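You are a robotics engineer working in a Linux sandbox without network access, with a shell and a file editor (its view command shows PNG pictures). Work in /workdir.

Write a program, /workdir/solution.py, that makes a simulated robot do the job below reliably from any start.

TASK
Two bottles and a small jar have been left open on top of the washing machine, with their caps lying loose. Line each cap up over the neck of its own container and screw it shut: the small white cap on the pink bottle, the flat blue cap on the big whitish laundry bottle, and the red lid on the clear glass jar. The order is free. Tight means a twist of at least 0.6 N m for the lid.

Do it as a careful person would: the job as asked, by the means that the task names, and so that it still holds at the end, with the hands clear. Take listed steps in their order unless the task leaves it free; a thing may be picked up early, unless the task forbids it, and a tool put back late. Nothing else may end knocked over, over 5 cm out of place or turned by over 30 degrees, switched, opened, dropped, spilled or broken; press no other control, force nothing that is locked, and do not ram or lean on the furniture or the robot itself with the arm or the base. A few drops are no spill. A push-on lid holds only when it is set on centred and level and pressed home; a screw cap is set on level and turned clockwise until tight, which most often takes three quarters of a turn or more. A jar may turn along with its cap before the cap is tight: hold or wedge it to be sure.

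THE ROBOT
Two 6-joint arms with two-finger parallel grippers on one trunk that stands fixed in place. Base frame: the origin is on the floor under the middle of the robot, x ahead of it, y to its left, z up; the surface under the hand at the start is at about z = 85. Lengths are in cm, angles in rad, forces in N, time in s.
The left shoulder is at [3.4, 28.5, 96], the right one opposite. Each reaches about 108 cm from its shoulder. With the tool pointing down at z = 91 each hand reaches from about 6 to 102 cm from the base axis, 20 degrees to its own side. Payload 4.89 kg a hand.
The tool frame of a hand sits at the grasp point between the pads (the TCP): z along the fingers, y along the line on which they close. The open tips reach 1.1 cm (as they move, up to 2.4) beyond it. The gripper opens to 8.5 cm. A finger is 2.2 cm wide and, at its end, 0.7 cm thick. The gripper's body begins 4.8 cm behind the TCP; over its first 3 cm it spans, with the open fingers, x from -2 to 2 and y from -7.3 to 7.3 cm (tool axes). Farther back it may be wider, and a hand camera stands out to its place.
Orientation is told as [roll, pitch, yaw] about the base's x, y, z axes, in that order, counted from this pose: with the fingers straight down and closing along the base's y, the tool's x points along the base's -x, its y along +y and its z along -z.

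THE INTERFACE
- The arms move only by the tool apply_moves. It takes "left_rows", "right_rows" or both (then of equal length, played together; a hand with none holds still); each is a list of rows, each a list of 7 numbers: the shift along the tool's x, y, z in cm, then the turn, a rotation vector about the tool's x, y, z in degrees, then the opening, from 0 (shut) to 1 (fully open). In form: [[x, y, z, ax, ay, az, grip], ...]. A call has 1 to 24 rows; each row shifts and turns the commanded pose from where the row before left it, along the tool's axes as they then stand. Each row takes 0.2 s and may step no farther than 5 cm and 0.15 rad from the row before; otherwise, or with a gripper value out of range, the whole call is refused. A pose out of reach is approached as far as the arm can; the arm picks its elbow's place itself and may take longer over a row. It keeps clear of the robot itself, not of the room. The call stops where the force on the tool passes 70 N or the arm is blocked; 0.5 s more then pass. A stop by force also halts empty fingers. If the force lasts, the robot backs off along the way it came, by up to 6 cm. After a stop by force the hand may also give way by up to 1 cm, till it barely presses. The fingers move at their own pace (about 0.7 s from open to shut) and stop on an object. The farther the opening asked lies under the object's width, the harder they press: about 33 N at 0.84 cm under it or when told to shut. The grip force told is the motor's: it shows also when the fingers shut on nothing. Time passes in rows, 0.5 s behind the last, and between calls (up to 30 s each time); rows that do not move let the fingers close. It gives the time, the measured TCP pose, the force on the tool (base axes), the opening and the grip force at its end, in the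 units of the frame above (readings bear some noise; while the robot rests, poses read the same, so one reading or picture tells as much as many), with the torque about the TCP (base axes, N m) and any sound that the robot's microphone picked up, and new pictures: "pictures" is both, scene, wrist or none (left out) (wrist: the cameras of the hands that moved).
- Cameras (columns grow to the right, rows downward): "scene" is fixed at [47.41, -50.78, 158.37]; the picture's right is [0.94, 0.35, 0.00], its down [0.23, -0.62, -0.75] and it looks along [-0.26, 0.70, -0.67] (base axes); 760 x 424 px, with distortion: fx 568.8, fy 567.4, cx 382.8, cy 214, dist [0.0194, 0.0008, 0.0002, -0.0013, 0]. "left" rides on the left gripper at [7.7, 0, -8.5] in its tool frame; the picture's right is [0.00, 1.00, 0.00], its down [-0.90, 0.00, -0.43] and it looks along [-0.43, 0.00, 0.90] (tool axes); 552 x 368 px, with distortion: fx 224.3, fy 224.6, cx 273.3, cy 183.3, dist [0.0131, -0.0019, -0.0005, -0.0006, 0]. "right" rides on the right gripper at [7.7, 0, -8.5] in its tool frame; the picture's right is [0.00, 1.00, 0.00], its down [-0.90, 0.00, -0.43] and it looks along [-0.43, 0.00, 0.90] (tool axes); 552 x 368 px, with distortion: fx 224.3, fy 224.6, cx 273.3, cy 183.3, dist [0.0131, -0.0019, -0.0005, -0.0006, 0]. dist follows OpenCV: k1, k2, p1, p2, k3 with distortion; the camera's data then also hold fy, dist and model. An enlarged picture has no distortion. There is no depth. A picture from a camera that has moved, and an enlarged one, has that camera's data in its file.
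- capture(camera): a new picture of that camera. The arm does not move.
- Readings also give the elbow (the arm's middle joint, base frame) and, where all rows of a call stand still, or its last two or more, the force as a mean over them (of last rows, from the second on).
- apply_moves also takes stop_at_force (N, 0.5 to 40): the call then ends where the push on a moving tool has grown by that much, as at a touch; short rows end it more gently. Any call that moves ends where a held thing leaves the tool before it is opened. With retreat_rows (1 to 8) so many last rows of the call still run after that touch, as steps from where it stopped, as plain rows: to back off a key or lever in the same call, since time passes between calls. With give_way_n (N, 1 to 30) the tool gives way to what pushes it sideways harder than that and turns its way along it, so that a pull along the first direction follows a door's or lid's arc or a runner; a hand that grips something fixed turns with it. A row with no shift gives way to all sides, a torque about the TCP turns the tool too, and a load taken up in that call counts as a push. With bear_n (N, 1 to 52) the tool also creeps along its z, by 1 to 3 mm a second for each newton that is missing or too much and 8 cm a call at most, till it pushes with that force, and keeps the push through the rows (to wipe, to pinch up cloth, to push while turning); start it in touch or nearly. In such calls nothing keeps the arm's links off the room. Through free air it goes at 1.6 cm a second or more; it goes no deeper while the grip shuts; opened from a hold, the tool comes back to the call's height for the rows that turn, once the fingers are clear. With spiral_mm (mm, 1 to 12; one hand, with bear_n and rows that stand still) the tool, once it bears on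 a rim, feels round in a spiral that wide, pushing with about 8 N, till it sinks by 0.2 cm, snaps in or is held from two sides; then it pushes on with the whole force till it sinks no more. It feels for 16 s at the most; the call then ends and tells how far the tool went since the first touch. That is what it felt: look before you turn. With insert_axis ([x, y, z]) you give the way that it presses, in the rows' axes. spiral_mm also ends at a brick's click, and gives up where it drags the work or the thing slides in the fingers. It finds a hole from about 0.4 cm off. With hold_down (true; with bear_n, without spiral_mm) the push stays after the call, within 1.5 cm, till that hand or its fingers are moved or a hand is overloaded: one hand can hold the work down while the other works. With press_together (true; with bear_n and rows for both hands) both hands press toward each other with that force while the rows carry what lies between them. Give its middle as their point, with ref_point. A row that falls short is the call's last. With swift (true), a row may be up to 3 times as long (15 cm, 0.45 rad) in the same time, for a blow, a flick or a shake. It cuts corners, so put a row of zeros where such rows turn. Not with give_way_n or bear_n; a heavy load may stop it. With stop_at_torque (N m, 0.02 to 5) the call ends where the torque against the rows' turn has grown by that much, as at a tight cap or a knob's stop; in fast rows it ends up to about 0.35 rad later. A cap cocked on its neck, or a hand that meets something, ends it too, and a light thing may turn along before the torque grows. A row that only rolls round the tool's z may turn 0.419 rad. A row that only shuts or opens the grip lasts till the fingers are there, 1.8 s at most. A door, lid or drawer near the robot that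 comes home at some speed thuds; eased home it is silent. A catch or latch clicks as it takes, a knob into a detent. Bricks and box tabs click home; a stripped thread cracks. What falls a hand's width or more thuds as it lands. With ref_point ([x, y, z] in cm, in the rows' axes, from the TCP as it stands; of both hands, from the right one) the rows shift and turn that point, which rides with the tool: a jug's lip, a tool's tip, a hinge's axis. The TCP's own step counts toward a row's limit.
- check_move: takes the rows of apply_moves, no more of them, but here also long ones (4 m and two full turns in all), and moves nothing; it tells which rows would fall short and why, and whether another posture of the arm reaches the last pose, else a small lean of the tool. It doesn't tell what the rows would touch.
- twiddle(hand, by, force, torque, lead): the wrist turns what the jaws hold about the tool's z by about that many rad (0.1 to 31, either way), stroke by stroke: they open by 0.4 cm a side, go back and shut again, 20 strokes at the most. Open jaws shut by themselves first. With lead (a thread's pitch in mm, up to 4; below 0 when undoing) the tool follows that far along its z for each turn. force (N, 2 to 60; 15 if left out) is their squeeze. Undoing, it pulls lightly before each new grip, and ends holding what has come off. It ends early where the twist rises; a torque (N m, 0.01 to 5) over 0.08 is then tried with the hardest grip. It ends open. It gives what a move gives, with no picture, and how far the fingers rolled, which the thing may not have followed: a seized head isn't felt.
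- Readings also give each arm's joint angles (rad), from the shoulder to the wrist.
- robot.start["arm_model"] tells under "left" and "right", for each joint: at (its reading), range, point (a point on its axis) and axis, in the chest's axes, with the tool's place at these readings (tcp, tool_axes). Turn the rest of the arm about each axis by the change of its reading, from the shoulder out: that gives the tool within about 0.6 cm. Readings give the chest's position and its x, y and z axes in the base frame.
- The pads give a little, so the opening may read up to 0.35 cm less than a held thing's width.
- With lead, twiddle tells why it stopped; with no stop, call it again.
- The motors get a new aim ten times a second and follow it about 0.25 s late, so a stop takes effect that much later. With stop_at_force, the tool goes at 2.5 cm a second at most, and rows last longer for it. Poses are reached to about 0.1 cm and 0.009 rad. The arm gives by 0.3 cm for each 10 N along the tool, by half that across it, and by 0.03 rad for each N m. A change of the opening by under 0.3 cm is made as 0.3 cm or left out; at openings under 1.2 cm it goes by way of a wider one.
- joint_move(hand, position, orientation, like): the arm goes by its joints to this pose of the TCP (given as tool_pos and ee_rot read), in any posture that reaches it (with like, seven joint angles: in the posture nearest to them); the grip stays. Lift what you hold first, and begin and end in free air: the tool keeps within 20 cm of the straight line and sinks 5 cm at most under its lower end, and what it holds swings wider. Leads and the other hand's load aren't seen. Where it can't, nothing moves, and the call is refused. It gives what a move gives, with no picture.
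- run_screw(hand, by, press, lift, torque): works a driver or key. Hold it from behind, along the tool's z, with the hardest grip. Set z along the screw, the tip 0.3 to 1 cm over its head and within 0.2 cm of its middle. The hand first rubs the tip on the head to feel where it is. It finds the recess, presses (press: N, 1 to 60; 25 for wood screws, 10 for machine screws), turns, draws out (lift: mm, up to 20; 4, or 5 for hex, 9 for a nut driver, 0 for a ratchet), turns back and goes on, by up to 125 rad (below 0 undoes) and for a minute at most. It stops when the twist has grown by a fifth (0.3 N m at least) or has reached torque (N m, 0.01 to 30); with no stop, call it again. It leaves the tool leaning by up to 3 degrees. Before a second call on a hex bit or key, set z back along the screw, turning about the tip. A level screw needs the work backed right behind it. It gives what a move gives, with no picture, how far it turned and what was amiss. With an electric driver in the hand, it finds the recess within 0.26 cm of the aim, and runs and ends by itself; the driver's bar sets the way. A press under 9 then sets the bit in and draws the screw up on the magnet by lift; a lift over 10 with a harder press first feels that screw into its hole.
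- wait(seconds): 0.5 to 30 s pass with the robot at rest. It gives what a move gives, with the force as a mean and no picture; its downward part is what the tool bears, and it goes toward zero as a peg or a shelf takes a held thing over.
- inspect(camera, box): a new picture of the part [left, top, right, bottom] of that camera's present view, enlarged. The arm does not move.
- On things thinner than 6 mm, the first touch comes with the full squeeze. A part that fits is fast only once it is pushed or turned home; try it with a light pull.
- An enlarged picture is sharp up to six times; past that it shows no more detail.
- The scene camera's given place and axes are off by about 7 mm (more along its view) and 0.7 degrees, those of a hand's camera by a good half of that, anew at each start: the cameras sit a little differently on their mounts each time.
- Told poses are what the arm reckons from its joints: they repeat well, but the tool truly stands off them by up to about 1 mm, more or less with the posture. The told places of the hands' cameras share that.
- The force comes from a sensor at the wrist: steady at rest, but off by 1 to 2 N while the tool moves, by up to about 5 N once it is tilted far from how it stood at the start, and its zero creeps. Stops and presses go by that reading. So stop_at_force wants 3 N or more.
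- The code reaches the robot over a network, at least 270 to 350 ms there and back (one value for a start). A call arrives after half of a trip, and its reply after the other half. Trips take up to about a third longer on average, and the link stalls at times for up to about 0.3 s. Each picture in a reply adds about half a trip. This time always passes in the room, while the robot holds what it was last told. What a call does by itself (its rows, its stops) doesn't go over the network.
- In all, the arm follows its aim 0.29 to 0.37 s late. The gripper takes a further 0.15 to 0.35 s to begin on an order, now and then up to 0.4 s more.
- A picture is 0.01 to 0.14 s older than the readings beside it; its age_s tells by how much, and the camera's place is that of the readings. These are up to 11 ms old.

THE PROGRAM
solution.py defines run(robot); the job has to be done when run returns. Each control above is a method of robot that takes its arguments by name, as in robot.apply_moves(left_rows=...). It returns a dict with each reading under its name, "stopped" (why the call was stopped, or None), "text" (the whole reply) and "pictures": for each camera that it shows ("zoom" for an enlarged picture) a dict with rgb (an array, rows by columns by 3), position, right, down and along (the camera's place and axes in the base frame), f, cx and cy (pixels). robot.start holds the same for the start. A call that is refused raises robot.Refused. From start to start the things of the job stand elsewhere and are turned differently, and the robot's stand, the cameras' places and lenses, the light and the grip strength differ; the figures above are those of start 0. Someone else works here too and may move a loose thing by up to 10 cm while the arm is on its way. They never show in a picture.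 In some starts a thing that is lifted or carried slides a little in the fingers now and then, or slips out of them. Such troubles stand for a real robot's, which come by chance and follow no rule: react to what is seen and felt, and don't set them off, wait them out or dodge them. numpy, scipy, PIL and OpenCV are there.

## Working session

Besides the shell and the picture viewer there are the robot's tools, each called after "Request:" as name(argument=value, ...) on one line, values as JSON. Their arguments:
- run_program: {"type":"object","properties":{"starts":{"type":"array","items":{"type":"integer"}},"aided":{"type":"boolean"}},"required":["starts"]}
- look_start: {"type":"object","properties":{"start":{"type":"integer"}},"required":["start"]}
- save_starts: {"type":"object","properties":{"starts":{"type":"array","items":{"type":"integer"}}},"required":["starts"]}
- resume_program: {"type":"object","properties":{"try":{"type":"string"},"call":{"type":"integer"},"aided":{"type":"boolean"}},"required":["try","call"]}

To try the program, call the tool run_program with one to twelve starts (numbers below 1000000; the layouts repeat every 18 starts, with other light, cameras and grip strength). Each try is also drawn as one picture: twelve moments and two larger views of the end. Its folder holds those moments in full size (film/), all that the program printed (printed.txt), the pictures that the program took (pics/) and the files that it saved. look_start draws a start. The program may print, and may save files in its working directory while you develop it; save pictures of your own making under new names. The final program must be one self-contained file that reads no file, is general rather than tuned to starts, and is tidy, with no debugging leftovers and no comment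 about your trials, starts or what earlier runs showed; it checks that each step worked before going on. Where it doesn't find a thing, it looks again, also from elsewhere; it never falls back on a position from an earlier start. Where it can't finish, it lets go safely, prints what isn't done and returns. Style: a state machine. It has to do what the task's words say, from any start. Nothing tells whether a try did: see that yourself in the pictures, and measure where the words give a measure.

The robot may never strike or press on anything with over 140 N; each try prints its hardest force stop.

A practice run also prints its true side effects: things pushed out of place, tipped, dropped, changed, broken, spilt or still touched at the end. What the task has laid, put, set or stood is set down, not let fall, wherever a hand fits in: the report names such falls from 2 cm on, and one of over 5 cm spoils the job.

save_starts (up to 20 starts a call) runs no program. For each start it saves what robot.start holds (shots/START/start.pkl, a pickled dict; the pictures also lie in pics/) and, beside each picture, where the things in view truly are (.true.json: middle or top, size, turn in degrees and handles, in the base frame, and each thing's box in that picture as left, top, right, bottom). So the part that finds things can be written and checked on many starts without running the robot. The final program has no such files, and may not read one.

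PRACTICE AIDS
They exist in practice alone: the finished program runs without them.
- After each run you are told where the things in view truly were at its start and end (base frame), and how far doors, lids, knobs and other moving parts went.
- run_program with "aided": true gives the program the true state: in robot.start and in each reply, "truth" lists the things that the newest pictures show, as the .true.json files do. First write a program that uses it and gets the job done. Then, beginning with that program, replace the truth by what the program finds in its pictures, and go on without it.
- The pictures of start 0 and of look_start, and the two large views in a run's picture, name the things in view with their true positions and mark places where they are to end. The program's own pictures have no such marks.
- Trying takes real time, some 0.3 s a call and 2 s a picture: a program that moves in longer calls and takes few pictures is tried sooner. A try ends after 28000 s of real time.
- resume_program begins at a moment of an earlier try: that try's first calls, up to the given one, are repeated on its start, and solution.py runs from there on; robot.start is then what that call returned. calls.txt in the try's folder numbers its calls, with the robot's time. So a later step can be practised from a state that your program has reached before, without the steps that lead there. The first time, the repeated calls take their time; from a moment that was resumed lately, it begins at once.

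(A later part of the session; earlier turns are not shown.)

Request:
run_program(starts=[116])

```text
start 116: the program ran to its end; ended at 971 s after 556 calls; force stops 0; side effects: none; picture: runs/032_start116/film.png
truly, at the start (base frame, cm): polish remover bottle middle [63.3, 7.7, 92.4], turned -76.0 degrees; laundry liquid bottle middle [53.6, -5.5, 94.9], turned 33.0 degrees; blend jar middle [65.0, -1.1, 88.0], turned 75.0 degrees; wash powder box middle [67.9, -10.6, 140.5], turned -89.0 degrees; wash powder box middle [67.9, 7.9, 140.5], turned -89.0 degrees; stain soak bottle middle [66.7, -27.8, 139.7], turned -82.0 degrees; lid middle [41.6, -15.0, 85.6], turned -90.0 degrees; stain soak bottle middle [66.9, -37.8, 139.7], turned -85.0 degrees; lid middle [42.6, -2.0, 85.8], turned -90.0 degrees; lid middle [42.6, 13.0, 85.8], turned -90.0 degrees
truly, at the end (base frame, cm): polish remover bottle middle [63.5, 7.6, 92.4], turned -75.0 degrees; laundry liquid bottle middle [53.8, -5.6, 94.9], turned 35.0 degrees; blend jar middle [65.2, -1.0, 88.0], turned 75.0 degrees; stain soak bottle middle [66.7, -27.8, 139.7], turned -82.0 degrees; lid middle [53.8, -5.6, 104.3], turned 2.0 degrees; wash powder box middle [67.9, 7.9, 140.5], turned -89.0 degrees; stain soak bottle middle [66.9, -37.8, 139.7], turned -85.0 degrees; hand towel middle [61.5, 53.3, 115.2], its own corners [[51.1, 52.0, 103.3], [72.0, 51.3, 104.3], [70.9, 55.2, 103.7], [50.6, 53.9, 104.8]], 8% lying open; lid middle [63.5, 7.6, 99.3], turned 9.0 degrees; wash powder box middle [67.9, -10.6, 140.5], turned -89.0 degrees
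truly, parts that move: washing machine program dial turns from 0 (shut) to 315 (open) degrees: 0 at the start, 0 to 0 on the way, 0 at the end; washing machine soap drawer slides from 0 (shut) to 200 (open) mm: 0 at the start, 0 to 0 on the way, 0 at the end; tumble dryer water tank slides from 0 (shut) to 200 (open) mm: 0 at the start, 0 to 0 on the way, 0 at the end
The blue cap is tight, at 1.26 N m.
The white cap is tight, at 0.72 N m.
The red lid is tight, at 0.93 N m.
end t=967 calls=556 [250, 261, 255]
```

```bash
cd /workdir; wc -l dev/p*.py dev/*.py | head -40; cat dev/p2_planning.py
```

```text
   329 dev/p1_geometry.py
   430 dev/p2_planning.py
   123 dev/p3_driver.py
   332 dev/p4_seeing.py
   556 dev/p5_machine.py
     6 dev/pic.py
    64 dev/base.py
    27 dev/cal.py
    64 dev/cal2.py
    49 dev/dbg.py
     8 dev/ed.py
     9 dev/ends.py
   107 dev/fake.py
  1770 dev/final_v1.py
    10 dev/j1.py
    10 dev/j2.py
    12 dev/lib.py
    71 dev/log.py
    27 dev/m1.py
    20 dev/m2.py
    16 dev/m3.py
     7 dev/m4.py
    11 dev/mont.py
    14 dev/moved.py
   329 dev/p1_geometry.py
   430 dev/p2_planning.py
   123 dev/p3_driver.py
   332 dev/p4_seeing.py
   556 dev/p5_machine.py
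     6 dev/pic.py
    73 dev/q1.py
    22 dev/q2.py
    24 dev/q3.py
    31 dev/q4.py
    18 dev/q5.py
    25 dev/q6.py
    16 dev/slide.py
    38 dev/stage.py
    21 dev/stat.py
    21 dev/surv.py


# -------------------------------------------------------------------- planning

WORK_MARGIN = 1.0        # least gap to other things at slow, checked poses
TRAVEL_MARGIN = 2.5
HAND_MARGIN = 0.25       # least gap between the two grippers at work
STAND_OFF = 8.0          # a holding hand closes in from this far back
CARRY_HEIGHT = 0.4       # open containers are moved just clear of the top
HOVER = 3.0              # a hand waits this far above the place where it works on a cap
TIP_GAP = 0.25           # finger tips stay this far above a cap's lower edge
CAP_SEATED = 0.65        # a cap's top over the rim when it is set on
CAP_TIGHT = 0.38         # and when it is screwed down
FINGER_PLAY = 1.2        # the opening beyond a cap's width between strokes
PICK_PLAY = 2.0          # and when it is picked up
YAWS = np.arange(-180, 180, 7.5)
LEAST_STROKE = 45.0

# The hands' axes as they face each other, with their jaws crosswise, to hand a cap over.
FACING = {"left": attitude(-97.0, 40.0) @ turn("z", -100.0)}
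FACING["right"] = FACING["left"] @ turn("x", 180.0) @ turn("z", 90.0)


@dataclass(frozen=True)
class Hold:
    """A way to hold a thing that stands on the top."""
    thing: Thing
    hand: str
    azimuth: float
    dip: float
    camera_up: bool

    def axes(self):
        return attitude(self.azimuth, self.dip, self.camera_up)

    @property
    def opening(self):
        return min(OPEN, 2 * self.thing.radius + 2.6)

    def position(self, xy, back=0.0):
        return at_height(xy, self.thing.hold_height) - (self.thing.hold_ahead + back) * self.axes[:, 2]


@dataclass
class Plan:
    """How a thing is held and where it is to stand; with a job, its cap is screwed on there."""
    hold: Hold
    source: np.ndarray
    spot: np.ndarray
    job: Job = None
    stroke: tuple = ()   # the turning hand's yaw at the start and the end of a stroke

    @property
    def turner(self):
        return OTHER[self.hold.hand]

    @property
    def carries(self):
        return apart(self.source, self.spot) > 0


def grip_height(cap, top):
    """Height of the TCP that takes a cap whose top is at this height."""
    return top - cap.height + TIP_GAP + tip_reach(2 * cap.radius)


def cap_spheres(cap, depth):
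    """A held cap whose near face lies this far beyond the TCP, as rows of x, y, z, radius in the tool frame."""
    centres = (cap.radius - 0.8) * ring(8) + (depth + cap.height / 2) * UP
    return np.column_stack([centres, np.full(len(centres), 0.9)])


def turning_poses(job, xy, yaws):
    """The turning hand's lowest and highest place above a container, and its axes at each yaw."""
    height = grip_height(job.cap, job.rim + CAP_SEATED)
    positions = np.array([[at_height(xy, height - 0.3)], [at_height(xy, height + HOVER)]])
    return positions, np.array([attitude(yaw) for yaw in yaws])


@functools.lru_cache(maxsize=None)
def hand_gaps(job, dip, camera_up):
    """The gap between the two grippers for each yaw in YAWS, counted from the hold's azimuth."""
    hold = Hold(job.container, "", 0.0, dip, camera_up)
    holder, turner = hand_spheres(2 * job.container.radius), hand_spheres(2 * job.cap.radius + FINGER_PLAY)
    positions, axes = turning_poses(job, (0, 0), YAWS)
    return gaps_to((positions[0] + turner[:, :3] @ np.swapaxes(axes, -1, -2), turner[:, 3]),
                   (hold.position((0, 0)) + holder[:, :3] @ hold.axes.T, holder[:, 3])).min(axis=-1)


def longest_run(flags):
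    """First and last index of the longest run of true values."""
    turns = np.flatnonzero(np.diff(np.concatenate([[0], flags, [0]]))).reshape(-1, 2)
    return max(turns - (0, 1), key=np.ptp, default=(0, 0))


@dataclass
class Planner:
    """Answers where the arms can go among the things on the top."""
    arms: dict
    room: Room
    places: dict
    parked: dict                      # each arm's body while it waits
    barred: frozenset = frozenset()   # holds that did not work, and things that were lost from sight

    def supposing(self, thing, xy):
        return replace(self, places={**self.places, thing: xy})

    def gaps(self, body, skip=(), other=None):
        """The gap from each sphere to the room, the things and the other arm; negative inside the top."""
        centres, radii = body
        gaps = np.where(top_gaps(body) > 0, self.room.distance(centres), -10.0)
        low = centres[..., 2] < TOP_Z + 32.0
        points, low_gaps = centres[low], gaps[low]
        for thing, xy in self.places.items():
            if thing not in skip:
                low_gaps = np.minimum(low_gaps, thing_distance(points, thing, xy))
        gaps[low] = low_gaps
        return np.minimum(gaps - radii, arm_gaps(body, other)) if other else gaps - radii

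    def pose_clearance(self, hand, position, axes, width, skip=(), other=None, load=()):
        """The clearance of tool poses; negative where the arm cannot take them."""
        arm = self.arms[hand]
        joints = arm.inverse(position, axes)
        reached = arm.allows(joints)
        gaps = np.full(reached.shape, -10.0)
        if reached.any():
            gaps[reached] = self.gaps(arm.spheres(joints[reached], width, load), skip, other).min(axis=-1)
        return gaps

    def body(self, hand, position, axes, width):
        arm = self.arms[hand]
        return arm.spheres(arm.inverse(position, axes), width)

    # ---- holding and moving things

    def hold_clearance(self, holds, stations):
        """Least gap of each hold (all of one hand on one thing) over stations of (xy, distance back)."""
        if not holds:
            return np.zeros(0)
        first = holds[0]
        axes = np.array([hold.axes for hold in holds])[:, None]
        crossings = np.array([at_height(xy, first.thing.hold_height) for xy, _ in stations])
        backs = np.array([[first.thing.hold_ahead + back] for _, back in stations])
        return self.pose_clearance(first.hand, crossings - backs * axes[..., 2], axes, first.opening,
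                                   [first.thing], self.parked[OTHER[first.hand]]).min(axis=1)

    def holds(self, thing, hand):
        """The holds that can close in on a thing where it stands, and their clearances."""
        holds = [Hold(thing, hand, azimuth, dip, camera_up)
                 for azimuth in YAWS for dip in thing.hold_dips for camera_up in (False, True)[:1 + (dip < 90)]]
        gaps = self.hold_clearance(holds, [(self.places[thing], part * STAND_OFF) for part in (0.0, 0.5, 1.0)])
        usable = [gap >= WORK_MARGIN and self.barred.isdisjoint((hold, thing)) for hold, gap in zip(holds, gaps)]
        return list(itertools.compress(holds, usable)), gaps[usable]

    def carry_clearance(self, holds, spot):
        """Least gap of each hold on the straight way to a spot and as it leaves there."""
        start = self.places[holds[0].thing]
        way = np.linspace(start, spot, int(apart(start, spot) / 3.5) + 2)[1:]
        return self.hold_clearance(holds, [(xy, 0.0) for xy in way] + [(spot, STAND_OFF / 2), (spot, STAND_OFF)])

    def elbow_room(self, thing, spots):
        """The gap from a thing at each spot to the nearest other thing."""
        gaps = [apart(spots, xy) - thing.radius - other.radius for other, xy in self.places.items() if other != thing]
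        return np.min([*gaps, np.full(spots.shape[:-1], 14.0)], axis=0)

    def free_way(self, thing, spots):
        """Whether a thing passes the others on its straight way to each spot."""
        gaps = self.elbow_room(thing, np.linspace(self.places[thing], spots, 16))
        return np.all(gaps >= np.minimum(WORK_MARGIN, gaps[0]), axis=0)

    def spots_near(self, thing, distances):
        """Spots at these distances that a thing can be moved to in a straight line."""
        spots = self.places[thing] + np.vstack([distance * ring(18)[:, :2] for distance in distances])
        return spots[self.room.on_top(spots, thing.radius + 3.0) & self.free_way(thing, spots)]

    def shift(self, thing, spots, wanted=lambda planner: True):
        """A plan to move a thing to the first of these spots that it can get to and where it is wanted."""
        usable = [(holds, gaps) for holds, gaps in (self.holds(thing, hand) for hand in HANDS) if holds]
        tried = 0
        for spot in spots if usable else ():
            rated = [(min(gap, 3.0) + hold.dip / 200, hold) for holds, gaps in usable
                     for hold, gap in zip(holds, np.minimum(gaps, self.carry_clearance(holds, spot)))
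                     if gap >= WORK_MARGIN]
            if rated and wanted(self.supposing(thing, spot)):
                return Plan(max(rated, key=lambda item: item[0])[1], self.places[thing], spot)
            tried += bool(rated)
            if tried > 40:
                break
        return None

    def shift_aside(self, thing, wanted):
        """A plan to move a thing to a roomy spot near the robot."""
        spots = self.spots_near(thing, (4.0, 7.0, 10.0, 14.0, 18.0, 23.0))
        marks = self.elbow_room(thing, spots) - 0.2 * apart(spots, self.places[thing]) - 0.3 * np.abs(spots[:, 0] - 46)
        return self.shift(thing, spots[np.argsort(-marks)], wanted)

    def put_back(self, thing, home):
        """A plan to move a thing to where it stood, or next to that."""
        spots = home + np.vstack([(0, 0), *(distance * ring(8)[:, :2] for distance in (1.0, 2.0))])
        return self.shift(thing, spots[self.free_way(thing, spots)])

    def make_room(self, job):
        """A plan that clears the way for a job: moves its cap, its container or a neighbour."""
        def cap_is_free(planner):
            return any(planner.pick_yaws(job.cap, hand, self.parked[OTHER[hand]], 2.0) for hand in HANDS)

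        if job.cap in self.places and not cap_is_free(self):
            cramped, plan = job.cap, self.shift_aside(job.cap, cap_is_free)
        else:
            cramped, plan = job.container, self.shift_aside(job.container, lambda planner: planner.capping(job, ()))
        xy = self.places[cramped]
        for other in sorted(self.places, key=lambda other: apart(self.places[other], xy)):
            distance = apart(self.places[other], xy)
            if not plan and other.hold_dips and 0 < distance < 22:
                plan = self.shift_aside(other, lambda planner: apart(planner.places[other], xy) > distance + 5)
        return plan

    # ---- turning caps

    def yaws_above(self, hand, xy):
        """The yaws that a hand above xy can take, in clockwise order."""
        arm = self.arms[hand]
        middle = -np.degrees(arm.inverse(at_height(xy, 15.0), attitude(0.0))[5]) * arm.mirror[1]
        return 7.5 * np.round(middle / 7.5) + np.arange(165.0, -166.0, -7.5)

    def pick_yaws(self, cap, hand, other=None, margin=WORK_MARGIN, liked=None):
        """Yaws at which a hand can take a cap from the top, the roomiest near the liked one first."""
        xy = self.places[cap]
        yaws = self.yaws_above(hand, xy)
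        positions = np.array([[at_height(xy, grip_height(cap, cap.height) + rise)] for rise in (0.0, HOVER)])
        axes = np.array([attitude(yaw) for yaw in yaws])
        gaps = self.pose_clearance(hand, positions, axes, 2 * cap.radius + PICK_PLAY, [cap], other).min(axis=0)
        order = np.argsort(np.abs(yaws - (np.median(yaws) if liked is None else liked)) / 150 - np.minimum(gaps, 3.0))
        return [yaws[i] for i in order if gaps[i] >= margin]

    def resting_pose(self, cap, hand, other, near):
        """The nearest roomy spot where a hand can set a cap down, and its yaw there."""
        spots = np.array([near + distance * way[:2] for distance in range(0, 40, 4) for way in ring(12)])
        for spot in spots[self.room.on_top(spots, 6.0) & (self.elbow_room(cap, spots) >= 4.0)]:
            for yaw in self.supposing(cap, spot).pick_yaws(cap, hand, other, TRAVEL_MARGIN):
                return spot, yaw
        return None

    def meeting_point(self):
        """The lowest point at which the hands can face each other."""
        for z, y, x in itertools.product(range(114, 132, 4), (0, -8, -16), (44, 38)):
            point = np.array([x, y, z], float)
            gaps = [self.pose_clearance(hand, point - np.outer((1.7, 7.0), axes[:, 2]), axes, OPEN)
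                    for hand, axes in FACING.items()]
            if np.min(gaps) >= TRAVEL_MARGIN:
                return point
        return None

    def peek_pose(self, plan, other, margin, liked=0.0):
        """A pose beside a neck, or well above it, from which the turning hand sees it past the cap that it holds."""
        job, yaws = plan.job, np.arange(plan.stroke[1], plan.stroke[0] + 1.0, 7.5)
        axes, radius = np.array([attitude(yaw) for yaw in yaws]), job.cap.radius
        above = at_height(self.places[job.container], grip_height(job.cap, job.rim + CAP_SEATED) + HOVER)
        offsets = np.linspace(-(radius + 1.3) * axes[..., 0], (3.6 * radius - 0.7) * UP, 4)
        load = [cap_spheres(job.cap, grip_height(job.cap, 0.0))]
        gaps = self.pose_clearance(plan.turner, above + np.array([offsets / 2, offsets]), axes, 2 * radius,
                                   [job.container], other, load).min(axis=0)
        middle = np.median(self.yaws_above(plan.turner, plan.spot))
        liked = middle + (liked - middle + 180) % 360 - 180
        marks = np.minimum(gaps, 2.5) - np.abs(yaws - liked) / 150 - 0.08 * offsets[..., 2]
        rise, yaw = np.unravel_index(np.where(gaps >= margin, marks, -np.inf).argmax(), gaps.shape)
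        return (above + offsets[rise, yaw], axes[yaw]) if gaps[rise, yaw] >= margin else None

    def best_stroke(self, job, hold, yaws, gaps):
        """The best stroke beside a hold: its margin, a mark for its length, and its yaws."""
        between = np.interp(yaws - hold.azimuth, YAWS, hand_gaps(job, hold.dip, hold.camera_up), period=360)
        for margin in (2.5, 1.7, WORK_MARGIN):
            first, last = longest_run((gaps >= margin) & (between >= HAND_MARGIN * margin / WORK_MARGIN))
            if yaws[first] - yaws[last] >= LEAST_STROKE:
                return margin, min(yaws[first] - yaws[last], 150.0) / 150.0, (yaws[first], yaws[last])
        return None

    def capping(self, job, distances=(3.0, 5.5, 8.0, 11.0, 14.0, 18.0)):
        """The best plan to shut a container; the holding hand moves it only where that gains room."""
        thing, rated = job.container, []
        spots = [self.places[thing], *(self.spots_near(thing, distances) if distances else ())]
        for hand in HANDS:
            if job.cap in self.places and not self.pick_yaws(job.cap, OTHER[hand]):
                continue
            holds, gaps = self.holds(thing, hand)
            beside = [hand_gaps(job, hold.dip, hold.camera_up).max() >= HAND_MARGIN for hold in holds]
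            holds, gaps = list(itertools.compress(holds, beside)), gaps[beside]
            for spot in spots if holds else ():
                yaws = self.yaws_above(OTHER[hand], spot)
                turning = self.pose_clearance(OTHER[hand], *turning_poses(job, spot, yaws),
                                              2 * job.cap.radius + FINGER_PLAY, [thing]).min(axis=0)
                if np.sum(turning >= WORK_MARGIN) * 7.5 <= LEAST_STROKE:
                    continue
                moved = apart(spot, spots[0])
                for hold, gap in zip(holds, np.minimum(gaps, self.carry_clearance(holds, spot))):
                    stroke = gap >= WORK_MARGIN and self.best_stroke(job, hold, yaws, turning)
                    if stroke:
                        mark = min(gap, stroke[0]) + 0.6 * stroke[1] - 0.03 * moved - 0.6 * (moved > 0)
                        rated.append((mark, Plan(hold, spots[0], spot, job, stroke[2])))
        rated.sort(key=lambda item: -item[0])
        best = rated[:30] + rated[30::len(rated) // 40 + 1]
        return next((plan for _, plan in best if self.arms_fit(plan)), None)

    def arms_fit(self, plan):
        """Whether the turning arm passes the holding arm, at the container and at the loose cap."""
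        hold, job = plan.hold, plan.job
        holder = self.body(hold.hand, hold.position(plan.spot), hold.axes, 2 * job.container.radius)
        poses = turning_poses(job, plan.spot, np.linspace(*plan.stroke, 7))
        centres, radii = self.body(plan.turner, *poses, 2 * job.cap.radius + FINGER_PLAY)
        links = is_link(radii)
        gap = min(arm_gaps((centres[..., links, :], radii[links]), holder).min(),
                  arm_gaps((centres, radii), (holder[0][links], holder[1][links])).min())
        moved = self.supposing(job.container, plan.spot)
        return (gap >= WORK_MARGIN and moved.peek_pose(plan, holder, WORK_MARGIN)
                and (job.cap not in self.places or moved.pick_yaws(job.cap, plan.turner, holder)))

    # ---- looking

    def viewpoints(self, hand, joints, thing, mark, other, keep_off):
        """Tool poses from which a hand's camera sees a thing past the other arm, the best first."""
        arm, target = self.arms[hand], at_height(self.places[thing], mark.height)
        choices = np.array(list(itertools.product(range(-180, 180, 30), (90, 70, 50), (18, 25, 33, 42))), float)
        axes = np.array([attitude(azimuth, dip) for azimuth, dip, _ in choices])
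        eyes = target - choices[:, 2:] * (axes @ (-0.26, 0.0, 0.97))
        positions = eyes - axes @ CAMERA_PLACE
        lines = np.linspace(eyes[:, None], target + mark.radii[0] * ring(4), 30, axis=1)[:, 4:]
        lines = lines.reshape(len(eyes), -1, 3)
        free = ((self.pose_clearance(hand, positions, axes, OPEN, other=keep_off) >= TRAVEL_MARGIN + 0.5)
                & (self.gaps((lines, np.zeros(lines.shape[1])), [thing], other).min(axis=-1) >= 0.2))
        costs = choices[:, 2] - 0.3 * choices[:, 1] + 4.0 * apart(arm.inverse(positions, axes), joints)
        return [(positions[i], axes[i]) for i in np.argsort(costs) if free[i]]

    # ---- travel

    def route(self, hand, start, goal, width, load, other):
        """Joint angles to pass through from start to goal, or None."""
        ends = np.array([start, goal])
        for margin, taper, tries in ((TRAVEL_MARGIN, 0.15, 200), (1.3, 0.04, 5000)):
            router = Router(self, self.arms[hand], ends, (width, load), other, margin, taper)
            route = router.search(tries)
            if route:
                return router.shortened(route)
        return None


class Router:
    """Grows a tree of free moves from each end of a route until the two meet."""

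    LEVERS = np.array([55.0, 55.0, 40.0, 25.0, 22.0, 9.0])   # cm for each joint's radian
    chance = np.random.default_rng(0)

    def __init__(self, planner, arm, ends, hand, other, margin, taper):
        self.planner, self.arm, self.ends, self.hand, self.other = planner, arm, ends, hand, other
        self.margin, self.taper = margin, taper
        self.end_centres, self.end_gaps = self.centres_and_gaps(ends)

    def centres_and_gaps(self, joints):
        body = self.arm.spheres(joints, *self.hand)
        return body[0], np.minimum(self.planner.gaps(body, other=self.other), top_gaps(body) + 0.5)

    def free(self, joints):
        """Whether poses keep the margin, which tapers off toward an end that lies in close quarters."""
        centres, gaps = self.centres_and_gaps(joints)
        tapered = np.min(self.end_gaps - 0.25 + self.taper * apart(centres[:, None], self.end_centres), axis=1)
        reached = self.arm.allows(joints) | (cdist(joints, self.ends).min(axis=1) < 0.2)
        return reached & np.all(gaps >= np.minimum(tapered, self.margin), axis=-1)

    def length(self, start, end):
        return apart(start * self.LEVERS, end * self.LEVERS)

    def advance(self, start, end):
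        """How far the straight way is free, and whether that is all of it."""
        way = np.linspace(start, end, int(self.length(start, end) / 1.2) + 2)
        for first in range(1, len(way), 16):
            free = self.free(way[first:first + 16])
            if not free.all():
                return way[(first + free.argmin()) * 3 // 4 - 1 if first + free.argmin() > 1 else 0], False
        return end, True

    def grow(self, tree, target):
        """Extends the nearest branch of a tree, a list of routes from its root, toward a target."""
        branch = tree[np.argmin(self.length(np.array([branch[-1] for branch in tree]), target))]
        tip, arrived = self.advance(branch[-1], target)
        if not arrived and self.length(tip, branch[-1]) < 1.0:
            return None, False
        tree.append([*branch, tip])
        return tree[-1], arrived

    def stray(self, joints, toward):
        """A pose at random near another: mostly higher, farther back and turned toward a third."""
        position, axes = self.arm.forward(joints)
        size, share = self.chance.choice([3.0, 7.0, 14.0]), self.chance.choice([0.0, self.chance.random()])
        position = position + size * (self.chance.normal(0, 0.6, 3) + 0.7 * UP - 0.4 * axes[:, 2] - (0.2, 0, 0))
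        spin = share * Rotation.from_matrix(axes.T @ self.arm.forward(toward)[1]).as_rotvec()
        spin += self.chance.normal(0, size / 80, 3)
        return self.arm.inverse(position, axes @ Rotation.from_rotvec(spin).as_matrix())

    def search(self, tries):
        if self.end_gaps[1].min() < -0.2:
            return None
        if self.advance(*self.ends)[1]:
            return list(self.ends)
        trees = [[[end]] for end in self.ends]
        for attempt in range(tries):
            side = attempt % 2
            tree, other_tree = trees[side], trees[1 - side]
            target = self.stray(tree[self.chance.integers(len(tree))][-1], self.ends[1 - side])
            branch, _ = self.grow(tree, target)
            other_branch, met = self.grow(other_tree, branch[-1]) if branch else (None, False)
            if met:
                return (branch + other_branch[-2::-1])[::1 - 2 * side]
        return None

    def shortened(self, route):
        """The route with its corners left out or drawn in wherever that is free."""
        for pull in (0.6, 0.4, 0.25):
            corner = 1
            while corner < len(route) - 1:
                before, after = route[corner - 1], route[corner + 1]
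                if self.advance(before, after)[1]:
                    del route[corner]
                    continue
                for toward in (before + after) / 2, before, after:
                    drawn = route[corner] + pull * (toward - route[corner])
                    if self.advance(before, drawn)[1] and self.advance(drawn, after)[1]:
                        route[corner] = drawn
                        break
                corner += 1
        return route
```

```bash
cd /workdir; cat dev/p5_machine.py
```

```text
# ----------------------------------------------------------- the state machine

# Poses to look over the top from, as (hand, TCP, azimuth, dip); each hand waits at its first.
LOOKOUTS = (
    ("right", (36, -30, 122), 35, 70),
    ("left", (40, 26, 128), -60, 85),
    ("left", (42, 6, 128), -100, 85),
    ("left", (42, -2, 130), 40, 70),
    ("right", (42, -20, 130), 120, 85),
    ("right", (34, 16, 130), 40, 60),
    ("right", (46, 16, 118), 110, 70),
    ("right", (36, -16, 118), 80, 70),
    ("left", (50, 10, 130), 0, 70),
    ("left", (46, 20, 122), -100, 75),
)
CALIBRATION_LOOKOUTS = 6
PARKED = {hand: (np.array(position, float), attitude(*angles)) for hand, position, *angles in LOOKOUTS[:2]}

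# Until it has been seen, the room is taken to be tight and the whole top to be full of things.
TIGHT_ROOM = Room(np.array([28.5, -18.0]), doubt=5.0)
FULL_TOP = {Thing("anything", ((40.0, 22.0),), None): np.array([66.0, 10.0])}

ABOVE_RIM = 2.1      # a cap is brought over a neck with its edge this high above the rim
SNUG_TWIST = 0.25    # a cap is run down quickly until it resists by this much
SMALL_STEP = 1.5     # and is then tightened in steps of so many degrees
SLIP_STEPS = 8       # the fingers slip if so many steps add less than this twist
LEAST_GAIN = 0.05
LEAST_TURN = 140.0   # degrees; a cap that resists sooner is cocked
MOST_TURN = 900.0    # and one that does not by then has missed the thread
MOST_TRIES = 4
MOST_TROUBLES = 12
MOST_SHIFTS = 8


class State(Enum):
    SURVEY = auto()
    CHOOSE = auto()
    HOLD = auto()
    CARRY = auto()
    FETCH = auto()
    LINE_UP = auto()
    FEEL_RIM = auto()
    SET_ON = auto()
    RETURN_TO_CAP = auto()
    RUN_DOWN = auto()
    TIGHTEN = auto()
    TAKE_OFF = auto()
    LET_GO = auto()
    TURN_OVER = auto()
    RECOVER = auto()
    DONE = auto()


@dataclass
class Carried:
    """A cap in a hand."""
    cap: Thing
    depth: float         # of its near face beyond the TCP
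    source: np.ndarray   # where it was taken from
    offset: tuple = (0.0, 0.0)


class Capper:
    """Each state is a method that does one step, checks it and names the next state."""

    def __init__(self, robot):
        self.driver = Driver(robot)
        self.eyes = Eyes(self.driver)
        self.room = None
        self.places = {}            # where the things on the top stand
        self.unseen = set()         # things that the last survey did not show
        self.upside_down = set()    # of the loose caps
        self.turned = {}            # degrees, for each job whose cap sits on its neck
        self.tight = set()
        self.homes = {}             # where things stood before they were moved aside
        self.plan = None
        self.carried = {}           # for each hand that holds a cap
        self.ways_out = {}          # for each hand in close quarters: the opening and the pose to leave by
        self.failed = set()         # holds that did not work
        self.stuck = False
        self.troubles = self.shifts = self.tries = 0

    def run(self):
        state = State.SURVEY
        while state is not State.DONE:
            try:
                state = getattr(self, state.name.lower())()
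            except (Trouble, self.driver.robot.Refused) as trouble:
                print(f"{state.name.lower()}: {trouble}")
                if self.plan and not isinstance(trouble, Mishap):
                    hold = self.plan.hold
                    self.failed.update(replace(hold, azimuth=hold.azimuth + off) for off in (-7.5, 0.0, 7.5))
                self.troubles += 1
                state = State.RECOVER if self.troubles <= MOST_TROUBLES + MOST_TRIES else State.DONE
        for job in JOBS:
            if job not in self.tight:
                print(f"Not done: the {job.cap.name} is not screwed tight on the {job.container.name}.")
        for thing in self.strays():
            print(f"Not done: the {thing.name} is not back in its place.")

    # ---- helpers

    def planner(self):
        arms = self.driver.arms
        parked = {hand: arm.spheres(arm.inverse(*PARKED[hand]), OPEN) for hand, arm in arms.items()}
        if self.room is None:
            return Planner(arms, TIGHT_ROOM, FULL_TOP, parked)
        return Planner(arms, self.room, self.places, parked, frozenset(self.failed | self.unseen))

    def mark(self, thing):
        """What shows of a thing from above: of a shut container, its cap."""
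        for job in self.turned:
            if job.container == thing:
                return job.cap.mark.raised(self.cap_top(job) - job.cap.height)
        return thing.mark

    def cap_top(self, job):
        return job.rim + np.clip(CAP_SEATED - self.turned[job] / 900, CAP_TIGHT, CAP_SEATED)

    def strays(self):
        """The things that are still to be put back, the last moved first."""
        return [thing for thing, home in reversed(self.homes.items())
                if thing in self.places and apart(self.places[thing], home) > 3.0]

    def travel(self, hand, position, axes):
        driver = self.driver
        if driver.miss(hand, position, axes) < 0.5:
            return
        load = [cap_spheres(self.carried[hand].cap, self.carried[hand].depth)] if hand in self.carried else []
        route = self.planner().route(hand, driver.joints(hand), driver.arms[hand].inverse(position, axes),
                                     driver.width(hand), load, driver.body(OTHER[hand]))
        if route is None:
            raise Trouble(f"there is no free way for the {hand} hand")
        driver.along(hand, route)

    def park(self, hand):
        self.travel(hand, *PARKED[hand])
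        self.driver.grip(hand, OPEN)

    def rise(self, hand):
        """Lifts a hand straight up as far as there is room, since a thing may have been moved next to it."""
        driver = self.driver
        position, axes = driver.position(hand), driver.axes(hand)
        way = position + np.arange(0.0, TOP_Z + 25.0 - position[2], 1.0)[:, None] * UP
        gaps = self.planner().pose_clearance(hand, way, axes, driver.width(hand), other=driver.body(OTHER[hand]))
        free = way[np.logical_and.accumulate(gaps >= np.clip(gaps[:1] - 0.1, 0.3, TRAVEL_MARGIN))]
        if len(free) > 1:
            driver.move(hand, free[-1], axes)

    def release(self, hand):
        """Backs a hand out of close quarters, opened as far as there is room."""
        if hand in self.ways_out:
            opening, position, axes = self.ways_out.pop(hand)
            self.driver.grip(hand, opening)
            if opening:
                self.carried.pop(hand, None)
            self.driver.move(hand, position, axes, step=1.2)

    def look_round(self):
        """Looks from one lookout after another until each thing's place is confirmed."""
        things = [job.container for job in JOBS] + [job.cap for job in JOBS if job not in self.turned]
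        searches = {thing: Search(self.eyes, self.mark(thing), self.places.get(thing))
                    for thing in (*things, DOSING_CUP)}
        views = []
        for hand, position, *angles in LOOKOUTS:
            self.park(OTHER[hand])
            self.travel(hand, np.array(position, float), attitude(*angles))
            self.driver.grip(hand, OPEN)
            views.append(self.eyes.overview(hand))
            for search in searches.values():
                if not (self.room and search.witnesses()):
                    search.look(hand, views)
            if not self.room and len(views) == CALIBRATION_LOOKOUTS:
                self.eyes.calibrate([search.witnesses() for search in searches.values()])
                self.room = find_room(views)
            if self.room and all(searches[thing].witnesses() for thing in things):
                break
        found = {thing: middle_of(search.witnesses()) for thing, search in searches.items() if search.witnesses()}
        self.unseen = set(things) - set(found)
        self.places.update(found)
        for job in JOBS:
            if job.cap not in found:
                self.places.pop(job.cap, None)

    def confirm(self, thing, sighting):
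        """Takes over a fresh measure of a thing's place, which has to bear the plan out."""
        if not sighting or apart(sighting.xy, self.places[thing]) > 1.0:
            raise Mishap(f"the {thing.name} is not where it was")
        self.places[thing] = sighting.xy

    def look_again(self, hold):
        """Sights the thing that is about to be held; the free hand moves to see it if it has to."""
        driver, thing, hand = self.driver, hold.thing, OTHER[hold.hand]
        mark, xy, planner = self.mark(thing), self.places[thing], self.planner()
        nearest = hold.hand if self.eyes.faces(hold.hand, at_height(xy, mark.height)) else hand
        sighting = self.eyes.find(nearest, mark, xy)
        if sighting and sighting.cover > 0.72 and apart(sighting.xy, xy) < 0.4:
            return sighting
        holder = driver.body(hold.hand)
        keep_off = joined(holder, planner.body(hold.hand, hold.position(xy), hold.axes, OPEN))
        for pose in planner.viewpoints(hand, driver.joints(hand), thing, mark, holder, keep_off)[:4:3]:
            self.travel(hand, *pose)
            sighting = self.eyes.find(hand, mark, xy)
            if sighting:
                return sighting
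        return None

    def take_to(self, spot):
        """Moves the held thing to a spot, just clear of the top, and lets it stand there by itself."""
        driver, hold = self.driver, self.plan.hold
        start = driver.position(hold.hand)
        end = start + np.append(spot - self.places[hold.thing], 0.0)
        try:
            driver.move(hold.hand, start + CARRY_HEIGHT * UP, hold.axes, step=0.2)
            driver.move(hold.hand, end + CARRY_HEIGHT * UP, hold.axes, step=0.9)
        finally:
            end = np.append(driver.position(hold.hand)[:2], start[2])
            self.places[hold.thing] = self.places[hold.thing] + (end - start)[:2]
            self.ways_out[hold.hand] = hold.opening, end - STAND_OFF * hold.axes[:, 2], hold.axes
        driver.line(hold.hand, end, hold.axes, step=0.2)
        if not driver.holds(hold.hand, hold.thing):
            raise Mishap(f"the {hold.thing.name} slipped out of the fingers")
        driver.grip(hold.hand, hold.opening)

    def hover_over(self, hand, cap, liked=None):
        """Brings a hand above a loose cap and sights it; tells whether it lies upside down."""
        driver = self.driver
        yaws = self.planner().pick_yaws(cap, hand, driver.body(OTHER[hand]), WORK_MARGIN / 2, liked)
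        if not yaws:
            raise Trouble(f"there is no room to pick the {cap.name} up")
        driver.grip(hand, 2 * cap.radius + PICK_PLAY)
        self.travel(hand, at_height(self.places[cap], grip_height(cap, cap.height) + HOVER), attitude(yaws[0]))
        view = self.eyes.close_up(hand, at_height(self.places[cap], cap.mark.height))
        sighting = view.find_close(cap.mark, self.places[cap], 1.5)
        self.confirm(cap, sighting)
        return view.shows_hollow(sighting)

    def pick_up(self, hand, cap):
        """Takes the cap that a hand hovers over."""
        driver, axes = self.driver, attitude(self.driver.yaw(hand))
        position = at_height(self.places[cap], grip_height(cap, cap.height))
        driver.settle(hand, position + HOVER * UP, axes)
        self.ways_out[hand] = driver.opening[hand], position + HOVER * UP, axes
        driver.move(hand, position, axes, step=0.5, stop_at_force=8)
        driver.clasp(hand, cap)
        self.lift(hand, Carried(cap, driver.position(hand)[2] - TOP_Z - cap.height, self.places.pop(cap)))

    def lift(self, hand, carried):
        self.carried[hand] = carried
        self.ways_out[hand] = 0.0, *self.ways_out[hand][1:]
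        self.release(hand)

    def put_down(self, hand):
        """Sets the cap that a hand holds down on a free spot."""
        driver, carried = self.driver, self.carried[hand]
        cap = carried.cap
        resting = self.planner().resting_pose(cap, hand, driver.body(OTHER[hand]), carried.source)
        if resting is None:
            raise Trouble(f"there is no room to set the {cap.name} down")
        position, axes = at_height(resting[0], cap.height + carried.depth), attitude(resting[1])
        self.travel(hand, position + HOVER * UP, axes)
        driver.line(hand, position - 0.3 * UP, axes, step=0.4, stop_at_force=4)
        self.ways_out[hand] = 2 * cap.radius + PICK_PLAY, position + HOVER * UP, axes
        self.places[cap] = resting[0]
        self.release(hand)

    def edge_depth(self):
        """How far the held cap's lower edge is below the level of the neck's rim."""
        job, hand = self.plan.job, self.plan.turner
        return TOP_Z + job.rim + job.cap.height + self.carried[hand].depth - self.driver.position(hand)[2]

    def lower_cap(self, aside, start, depth):
        """Lowers the held cap, so far off centre, from this height over the rim until it touches."""
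        driver, job, hand = self.driver, self.plan.job, self.plan.turner
        carried, axes = self.carried[hand], attitude(driver.yaw(hand))
        xy = self.places[job.container] - carried.offset + aside * axes[:2, 0]
        level = at_height(xy, job.rim + job.cap.height + carried.depth)
        driver.settle(hand, level + start * UP, axes)
        self.ways_out[hand] = 0.0, level + ABOVE_RIM * UP, axes
        stopped = driver.line(hand, level - depth * UP, axes, step=0.2, stop_at_force=4)
        if not driver.holds(hand, job.cap):
            raise Mishap(f"the {job.cap.name} has slipped out")
        if not stopped:
            raise Trouble(f"the {job.cap.name} does not meet the neck")

    def grip_cap(self, yaw):
        """Grips the cap on the neck afresh."""
        driver, job, hand = self.driver, self.plan.job, self.plan.turner
        position, axes = at_height(self.places[job.container], grip_height(job.cap, self.cap_top(job))), attitude(yaw)
        driver.grip(hand, 2 * job.cap.radius + FINGER_PLAY)
        driver.along(hand, [driver.joints(hand), driver.arms[hand].inverse(position, axes)])
        driver.settle(hand, position, axes)
        self.ways_out[hand] = driver.opening[hand], position + HOVER * UP, axes
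        driver.clasp(hand, job.cap)

    def stroke(self, step, twist):
        """Turns the cap in steps of so many degrees clockwise; tells whether it resisted by this twist."""
        driver, job, hand = self.driver, self.plan.job, self.plan.turner
        first, last = self.plan.stroke
        self.grip_cap(first if step > 0 else last)
        before = driver.joints(hand)[5]
        rows = [(0, 0, 0, 0, 0, step)] * min(24, int((first - last) / abs(step)))
        stopped = driver.press(hand, rows, 8, stop_at_torque=twist)
        self.turned[job] += np.copysign(np.degrees(driver.joints(hand)[5] - before), step)
        self.check_turn(stopped)
        return bool(stopped)

    def fine_stroke(self):
        """Turns the cap in small steps as far as it goes; gives the most twist that the resting wrist bore."""
        driver, job, hand = self.driver, self.plan.job, self.plan.turner
        self.grip_cap(self.plan.stroke[0])
        history = [0.0] * SLIP_STEPS
        for _ in range(int(LEAST_STROKE / SMALL_STEP)):
            self.check_turn(driver.send(hand, [(0, 0, 0, 0, 0, SMALL_STEP)]))
            peak = max(history[-1], driver.twist(hand))
            if peak >= job.full_twist or job.least_twist <= peak < history[-SLIP_STEPS] + LEAST_GAIN:
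                break
            history.append(peak)
        return peak

    def check_turn(self, stopped):
        driver, job, hand = self.driver, self.plan.job, self.plan.turner
        self.ways_out[hand] = *self.ways_out[hand][:2], driver.axes(hand)
        if stopped and "torque" not in stopped:
            raise Trouble(f"the {job.cap.name} could not be turned ({stopped})")
        if not driver.holds(self.plan.hold.hand, job.container):
            raise Trouble(f"the {job.container.name} is no longer held")

    # ---- the states

    def survey(self):
        """Finds the things; a cap that is missing with its container may have come off the neck, or onto it."""
        self.plan = None
        self.look_round()
        doubtful = [job for job in JOBS
                    if job not in self.tight and job.container in self.unseen and job.cap not in self.places]
        for job in doubtful:
            if self.turned.pop(job, None) is None:
                self.turned[job] = 0.0
        if doubtful:
            self.look_round()
        for thing in self.unseen:
            print(f"The {thing.name} is not to be seen.")
        for hand in HANDS:
            self.park(hand)
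        return State.CHOOSE

    def choose(self):
        """Plans to shut a container; else to make room for that; else to put something back."""
        if self.upside_down & set(self.places):
            return State.TURN_OVER
        planner = self.planner()
        jobs = [job for job in JOBS if job not in self.tight and job.container not in self.unseen
                and (job in self.turned or job.cap in self.places)]
        self.plan = next(filter(None, map(planner.capping, jobs)), None)
        if self.plan:
            return State.HOLD
        if self.shifts < MOST_SHIFTS:
            self.plan = next(filter(None, map(planner.make_room, jobs)), None)
        if not self.plan and jobs and self.failed:
            self.failed.clear()
            return State.CHOOSE
        if not self.plan and self.shifts < 2 * MOST_SHIFTS:
            plans = (planner.put_back(thing, self.homes[thing]) for thing in self.strays())
            self.plan = next(filter(None, plans), None)
        self.shifts += 1
        return State.HOLD if self.plan else State.DONE

    def hold(self):
        """Takes hold of the plan's thing from the side."""
        driver, hold = self.driver, self.plan.hold
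        self.travel(hold.hand, hold.position(self.places[hold.thing], STAND_OFF), hold.axes)
        driver.grip(hold.hand, hold.opening)
        self.confirm(hold.thing, self.look_again(hold))
        xy = self.places[hold.thing]
        driver.settle(hold.hand, hold.position(xy, STAND_OFF), hold.axes)
        self.ways_out[hold.hand] = hold.opening, hold.position(xy, STAND_OFF), hold.axes
        driver.move(hold.hand, hold.position(xy), hold.axes, step=0.5, stop_at_force=12)
        driver.clasp(hold.hand, hold.thing)
        return State.CARRY

    def carry(self):
        """Moves the held thing to the plan's spot, if it is to stand elsewhere."""
        plan, thing = self.plan, self.plan.hold.thing
        if plan.carries:
            self.park(plan.turner)
            self.homes.setdefault(thing, plan.source)
            self.take_to(plan.spot)
        if not plan.job:
            return State.LET_GO
        self.driver.clasp(plan.hold.hand, thing)
        return State.RETURN_TO_CAP if plan.job in self.turned else State.FETCH

    def fetch(self):
        """Picks the loose cap up from above."""
        cap, hand = self.plan.job.cap, self.plan.turner
        if self.hover_over(hand, cap, liked=np.mean(self.plan.stroke)):
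            self.upside_down.add(cap)
            raise Mishap(f"the {cap.name} lies upside down")
        self.pick_up(hand, cap)
        self.tries = 0
        return State.LINE_UP

    def line_up(self):
        """Sights the held cap and the neck in one picture, and brings the cap over the neck."""
        driver, job, hand = self.driver, self.plan.job, self.plan.turner
        cap, carried, xy = job.cap, self.carried[hand], self.places[job.container]
        pose = self.planner().peek_pose(self.plan, driver.body(OTHER[hand]), WORK_MARGIN / 3, driver.yaw(hand))
        self.tries += 1
        if self.tries > MOST_TRIES or not pose:
            raise Trouble(f"the {cap.name} does not go onto the neck")
        self.travel(hand, *pose)
        top, axes = driver.position(hand) - carried.depth * UP, pose[1]
        view = self.eyes.close_up(hand, top, at_height(xy, job.container.mark.height), span=cap.radius + 1.1)
        held = view.find_close(cap.mark.raised(top[2] - TOP_Z - cap.height), top[:2], 1.2)
        neck = view.find_close(job.container.mark, xy, 1.0)
        between_pads = held and abs(dot(held.xy - top[:2], axes[:2, 1])) < 0.45
        carried.offset = held.xy - top[:2] if between_pads else (0.0, 0.0)
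        self.places[job.container] = xy = neck.xy if neck else xy
        driver.move(hand, at_height(xy - carried.offset, job.rim + cap.height + carried.depth + ABOVE_RIM), axes)
        return State.FEEL_RIM

    def feel_rim(self):
        """Touches the rim with the cap off centre; a cap that has slid along the fingers is sighted afresh."""
        self.lower_cap(aside=0.7, start=0.6, depth=1.2)
        slid = self.edge_depth()
        self.carried[self.plan.turner].depth -= slid
        if abs(slid) < 0.25:
            return State.SET_ON
        self.release(self.plan.turner)
        return State.LINE_UP

    def set_on(self):
        """Sets the cap on centred, feeling round for the neck if need be; it has to sink well below the rim."""
        driver, job, hand = self.driver, self.plan.job, self.plan.turner
        seated = job.cap.height - CAP_SEATED
        self.lower_cap(aside=0.0, start=0.5, depth=seated + 0.8)
        if self.edge_depth() < 0.7 * seated:
            driver.press(hand, [np.zeros(6)] * 3, 10, spiral_mm=6)
        if not driver.holds(hand, job.cap):
            raise Mishap(f"the {job.cap.name} has slipped out")
        if self.edge_depth() < 0.7 * seated:
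            self.release(hand)
            return State.LINE_UP
        along_pads = driver.axes(hand)[:2, 0]
        offset = dot(self.carried.pop(hand).offset, along_pads) * along_pads
        self.places[job.container] = driver.position(hand)[:2] + offset
        self.ways_out[hand] = 2 * job.cap.radius + FINGER_PLAY, *self.ways_out[hand][1:]
        self.turned[job] = 0.0
        return State.RUN_DOWN

    def return_to_cap(self):
        """Brings the open hand down round a cap that already sits on its neck."""
        driver, job, hand = self.driver, self.plan.job, self.plan.turner
        xy, axes = self.places[job.container], attitude(self.plan.stroke[0])
        height = grip_height(job.cap, self.cap_top(job))
        driver.grip(hand, 2 * job.cap.radius + FINGER_PLAY)
        self.travel(hand, at_height(xy, height + HOVER), axes)
        self.confirm(job.container, self.eyes.find(hand, self.mark(job.container), xy))
        xy = self.places[job.container]
        driver.settle(hand, at_height(xy, height + HOVER), axes)
        self.ways_out[hand] = driver.opening[hand], at_height(xy, height + HOVER), axes
        driver.move(hand, at_height(xy, height), axes, step=0.5, stop_at_force=8)
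        return State.RUN_DOWN

    def run_down(self):
        """Turns the cap, a stroke at a time, until it begins to resist."""
        resists = self.stroke(7.5, SNUG_TWIST)
        turned = self.turned[self.plan.job]
        if resists and turned < LEAST_TURN or turned > MOST_TURN:
            return State.TAKE_OFF
        return State.TIGHTEN if resists else State.RUN_DOWN

    def tighten(self):
        """Turns the cap to the end of its thread, or until it is tight and a fresh grip adds nothing."""
        job, best = self.plan.job, 0.0
        for _ in range(MOST_TRIES):
            before, best = best, max(best, self.fine_stroke())
            if best >= job.full_twist or job.least_twist <= best < before + LEAST_GAIN:
                print(f"The {job.cap.name} is tight, at {best:.2f} N m.")
                self.tight.add(job)
                return State.LET_GO
        raise Trouble(f"the {job.cap.name} does not get tight")

    def take_off(self):
        """Undoes a cap that has not taken the thread as it should, to set it on afresh."""
        driver, job, hand = self.driver, self.plan.job, self.plan.turner
        print(f"The {job.cap.name} does not run true on its thread.")
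        self.turned[job] = min(self.turned[job], 360.0)
        while self.turned[job] > -30.0:
            if self.stroke(-7.5, 1.5):
                raise Trouble(f"the {job.cap.name} is stuck")
        depth = driver.position(hand)[2] - TOP_Z - self.cap_top(job)
        del self.turned[job]
        self.lift(hand, Carried(job.cap, depth, self.places[job.container]))
        return State.LINE_UP

    def let_go(self):
        """Takes both hands away; a container that was moved to be shut is put back first."""
        plan = self.plan
        self.release(plan.turner)
        self.park(plan.turner)
        if plan.job and plan.carries:
            self.take_to(plan.source)
        self.release(plan.hold.hand)
        self.park(plan.hold.hand)
        return State.SURVEY

    def turn_over(self):
        """Passes a cap that lies upside down from one hand to the other, and sets it down the right way up."""
        driver, planner = self.driver, self.planner()
        cap = next(cap for cap in self.upside_down if cap in self.places)
        self.upside_down.remove(cap)
        giver = max(HANDS, key=lambda hand: len(planner.pick_yaws(cap, hand, planner.parked[OTHER[hand]])))
        taker, point = OTHER[giver], planner.meeting_point()
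        if point is None:
            raise Trouble(f"there is no room to turn the {cap.name} over")
        if self.hover_over(giver, cap):
            self.pick_up(giver, cap)
            carried, way = self.carried[giver], FACING[giver][:, 2]
            reach = carried.depth + cap.height / 2
            self.travel(giver, point - reach * way, FACING[giver])
            driver.grip(taker, 2 * cap.radius + PICK_PLAY)
            self.travel(taker, point + (reach + 5.0) * way, FACING[taker])
            self.ways_out[taker] = driver.opening[taker], driver.position(taker), FACING[taker]
            driver.move(taker, point + reach * way, FACING[taker], step=0.5, stop_at_force=8)
            driver.clasp(taker, cap)
            self.carried[taker] = carried
            del self.ways_out[taker]
            self.ways_out[giver] = 2 * cap.radius + PICK_PLAY, point - (reach + 5.0) * way, FACING[giver]
            self.release(giver)
            self.park(giver)
            self.put_down(taker)
        for hand in HANDS:
            self.park(hand)
        return State.SURVEY

    def recover(self):
        """Sets down what is held and takes the hands away, to look and plan afresh."""
        hands = (self.plan.turner, self.plan.hold.hand) if self.plan else HANDS
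        self.carried = {hand: held for hand, held in self.carried.items() if self.driver.holds(hand, held.cap)}
        self.stuck = not self.stuck   # if this fails, the other hand goes first next time
        for hand in hands if self.stuck else hands[::-1]:
            self.release(hand)
            if hand in self.carried:
                self.put_down(hand)
            self.rise(hand)
            self.park(hand)
        self.stuck = False
        return State.SURVEY if self.troubles <= MOST_TROUBLES else State.DONE


def run(robot):
    Capper(robot).run()
```

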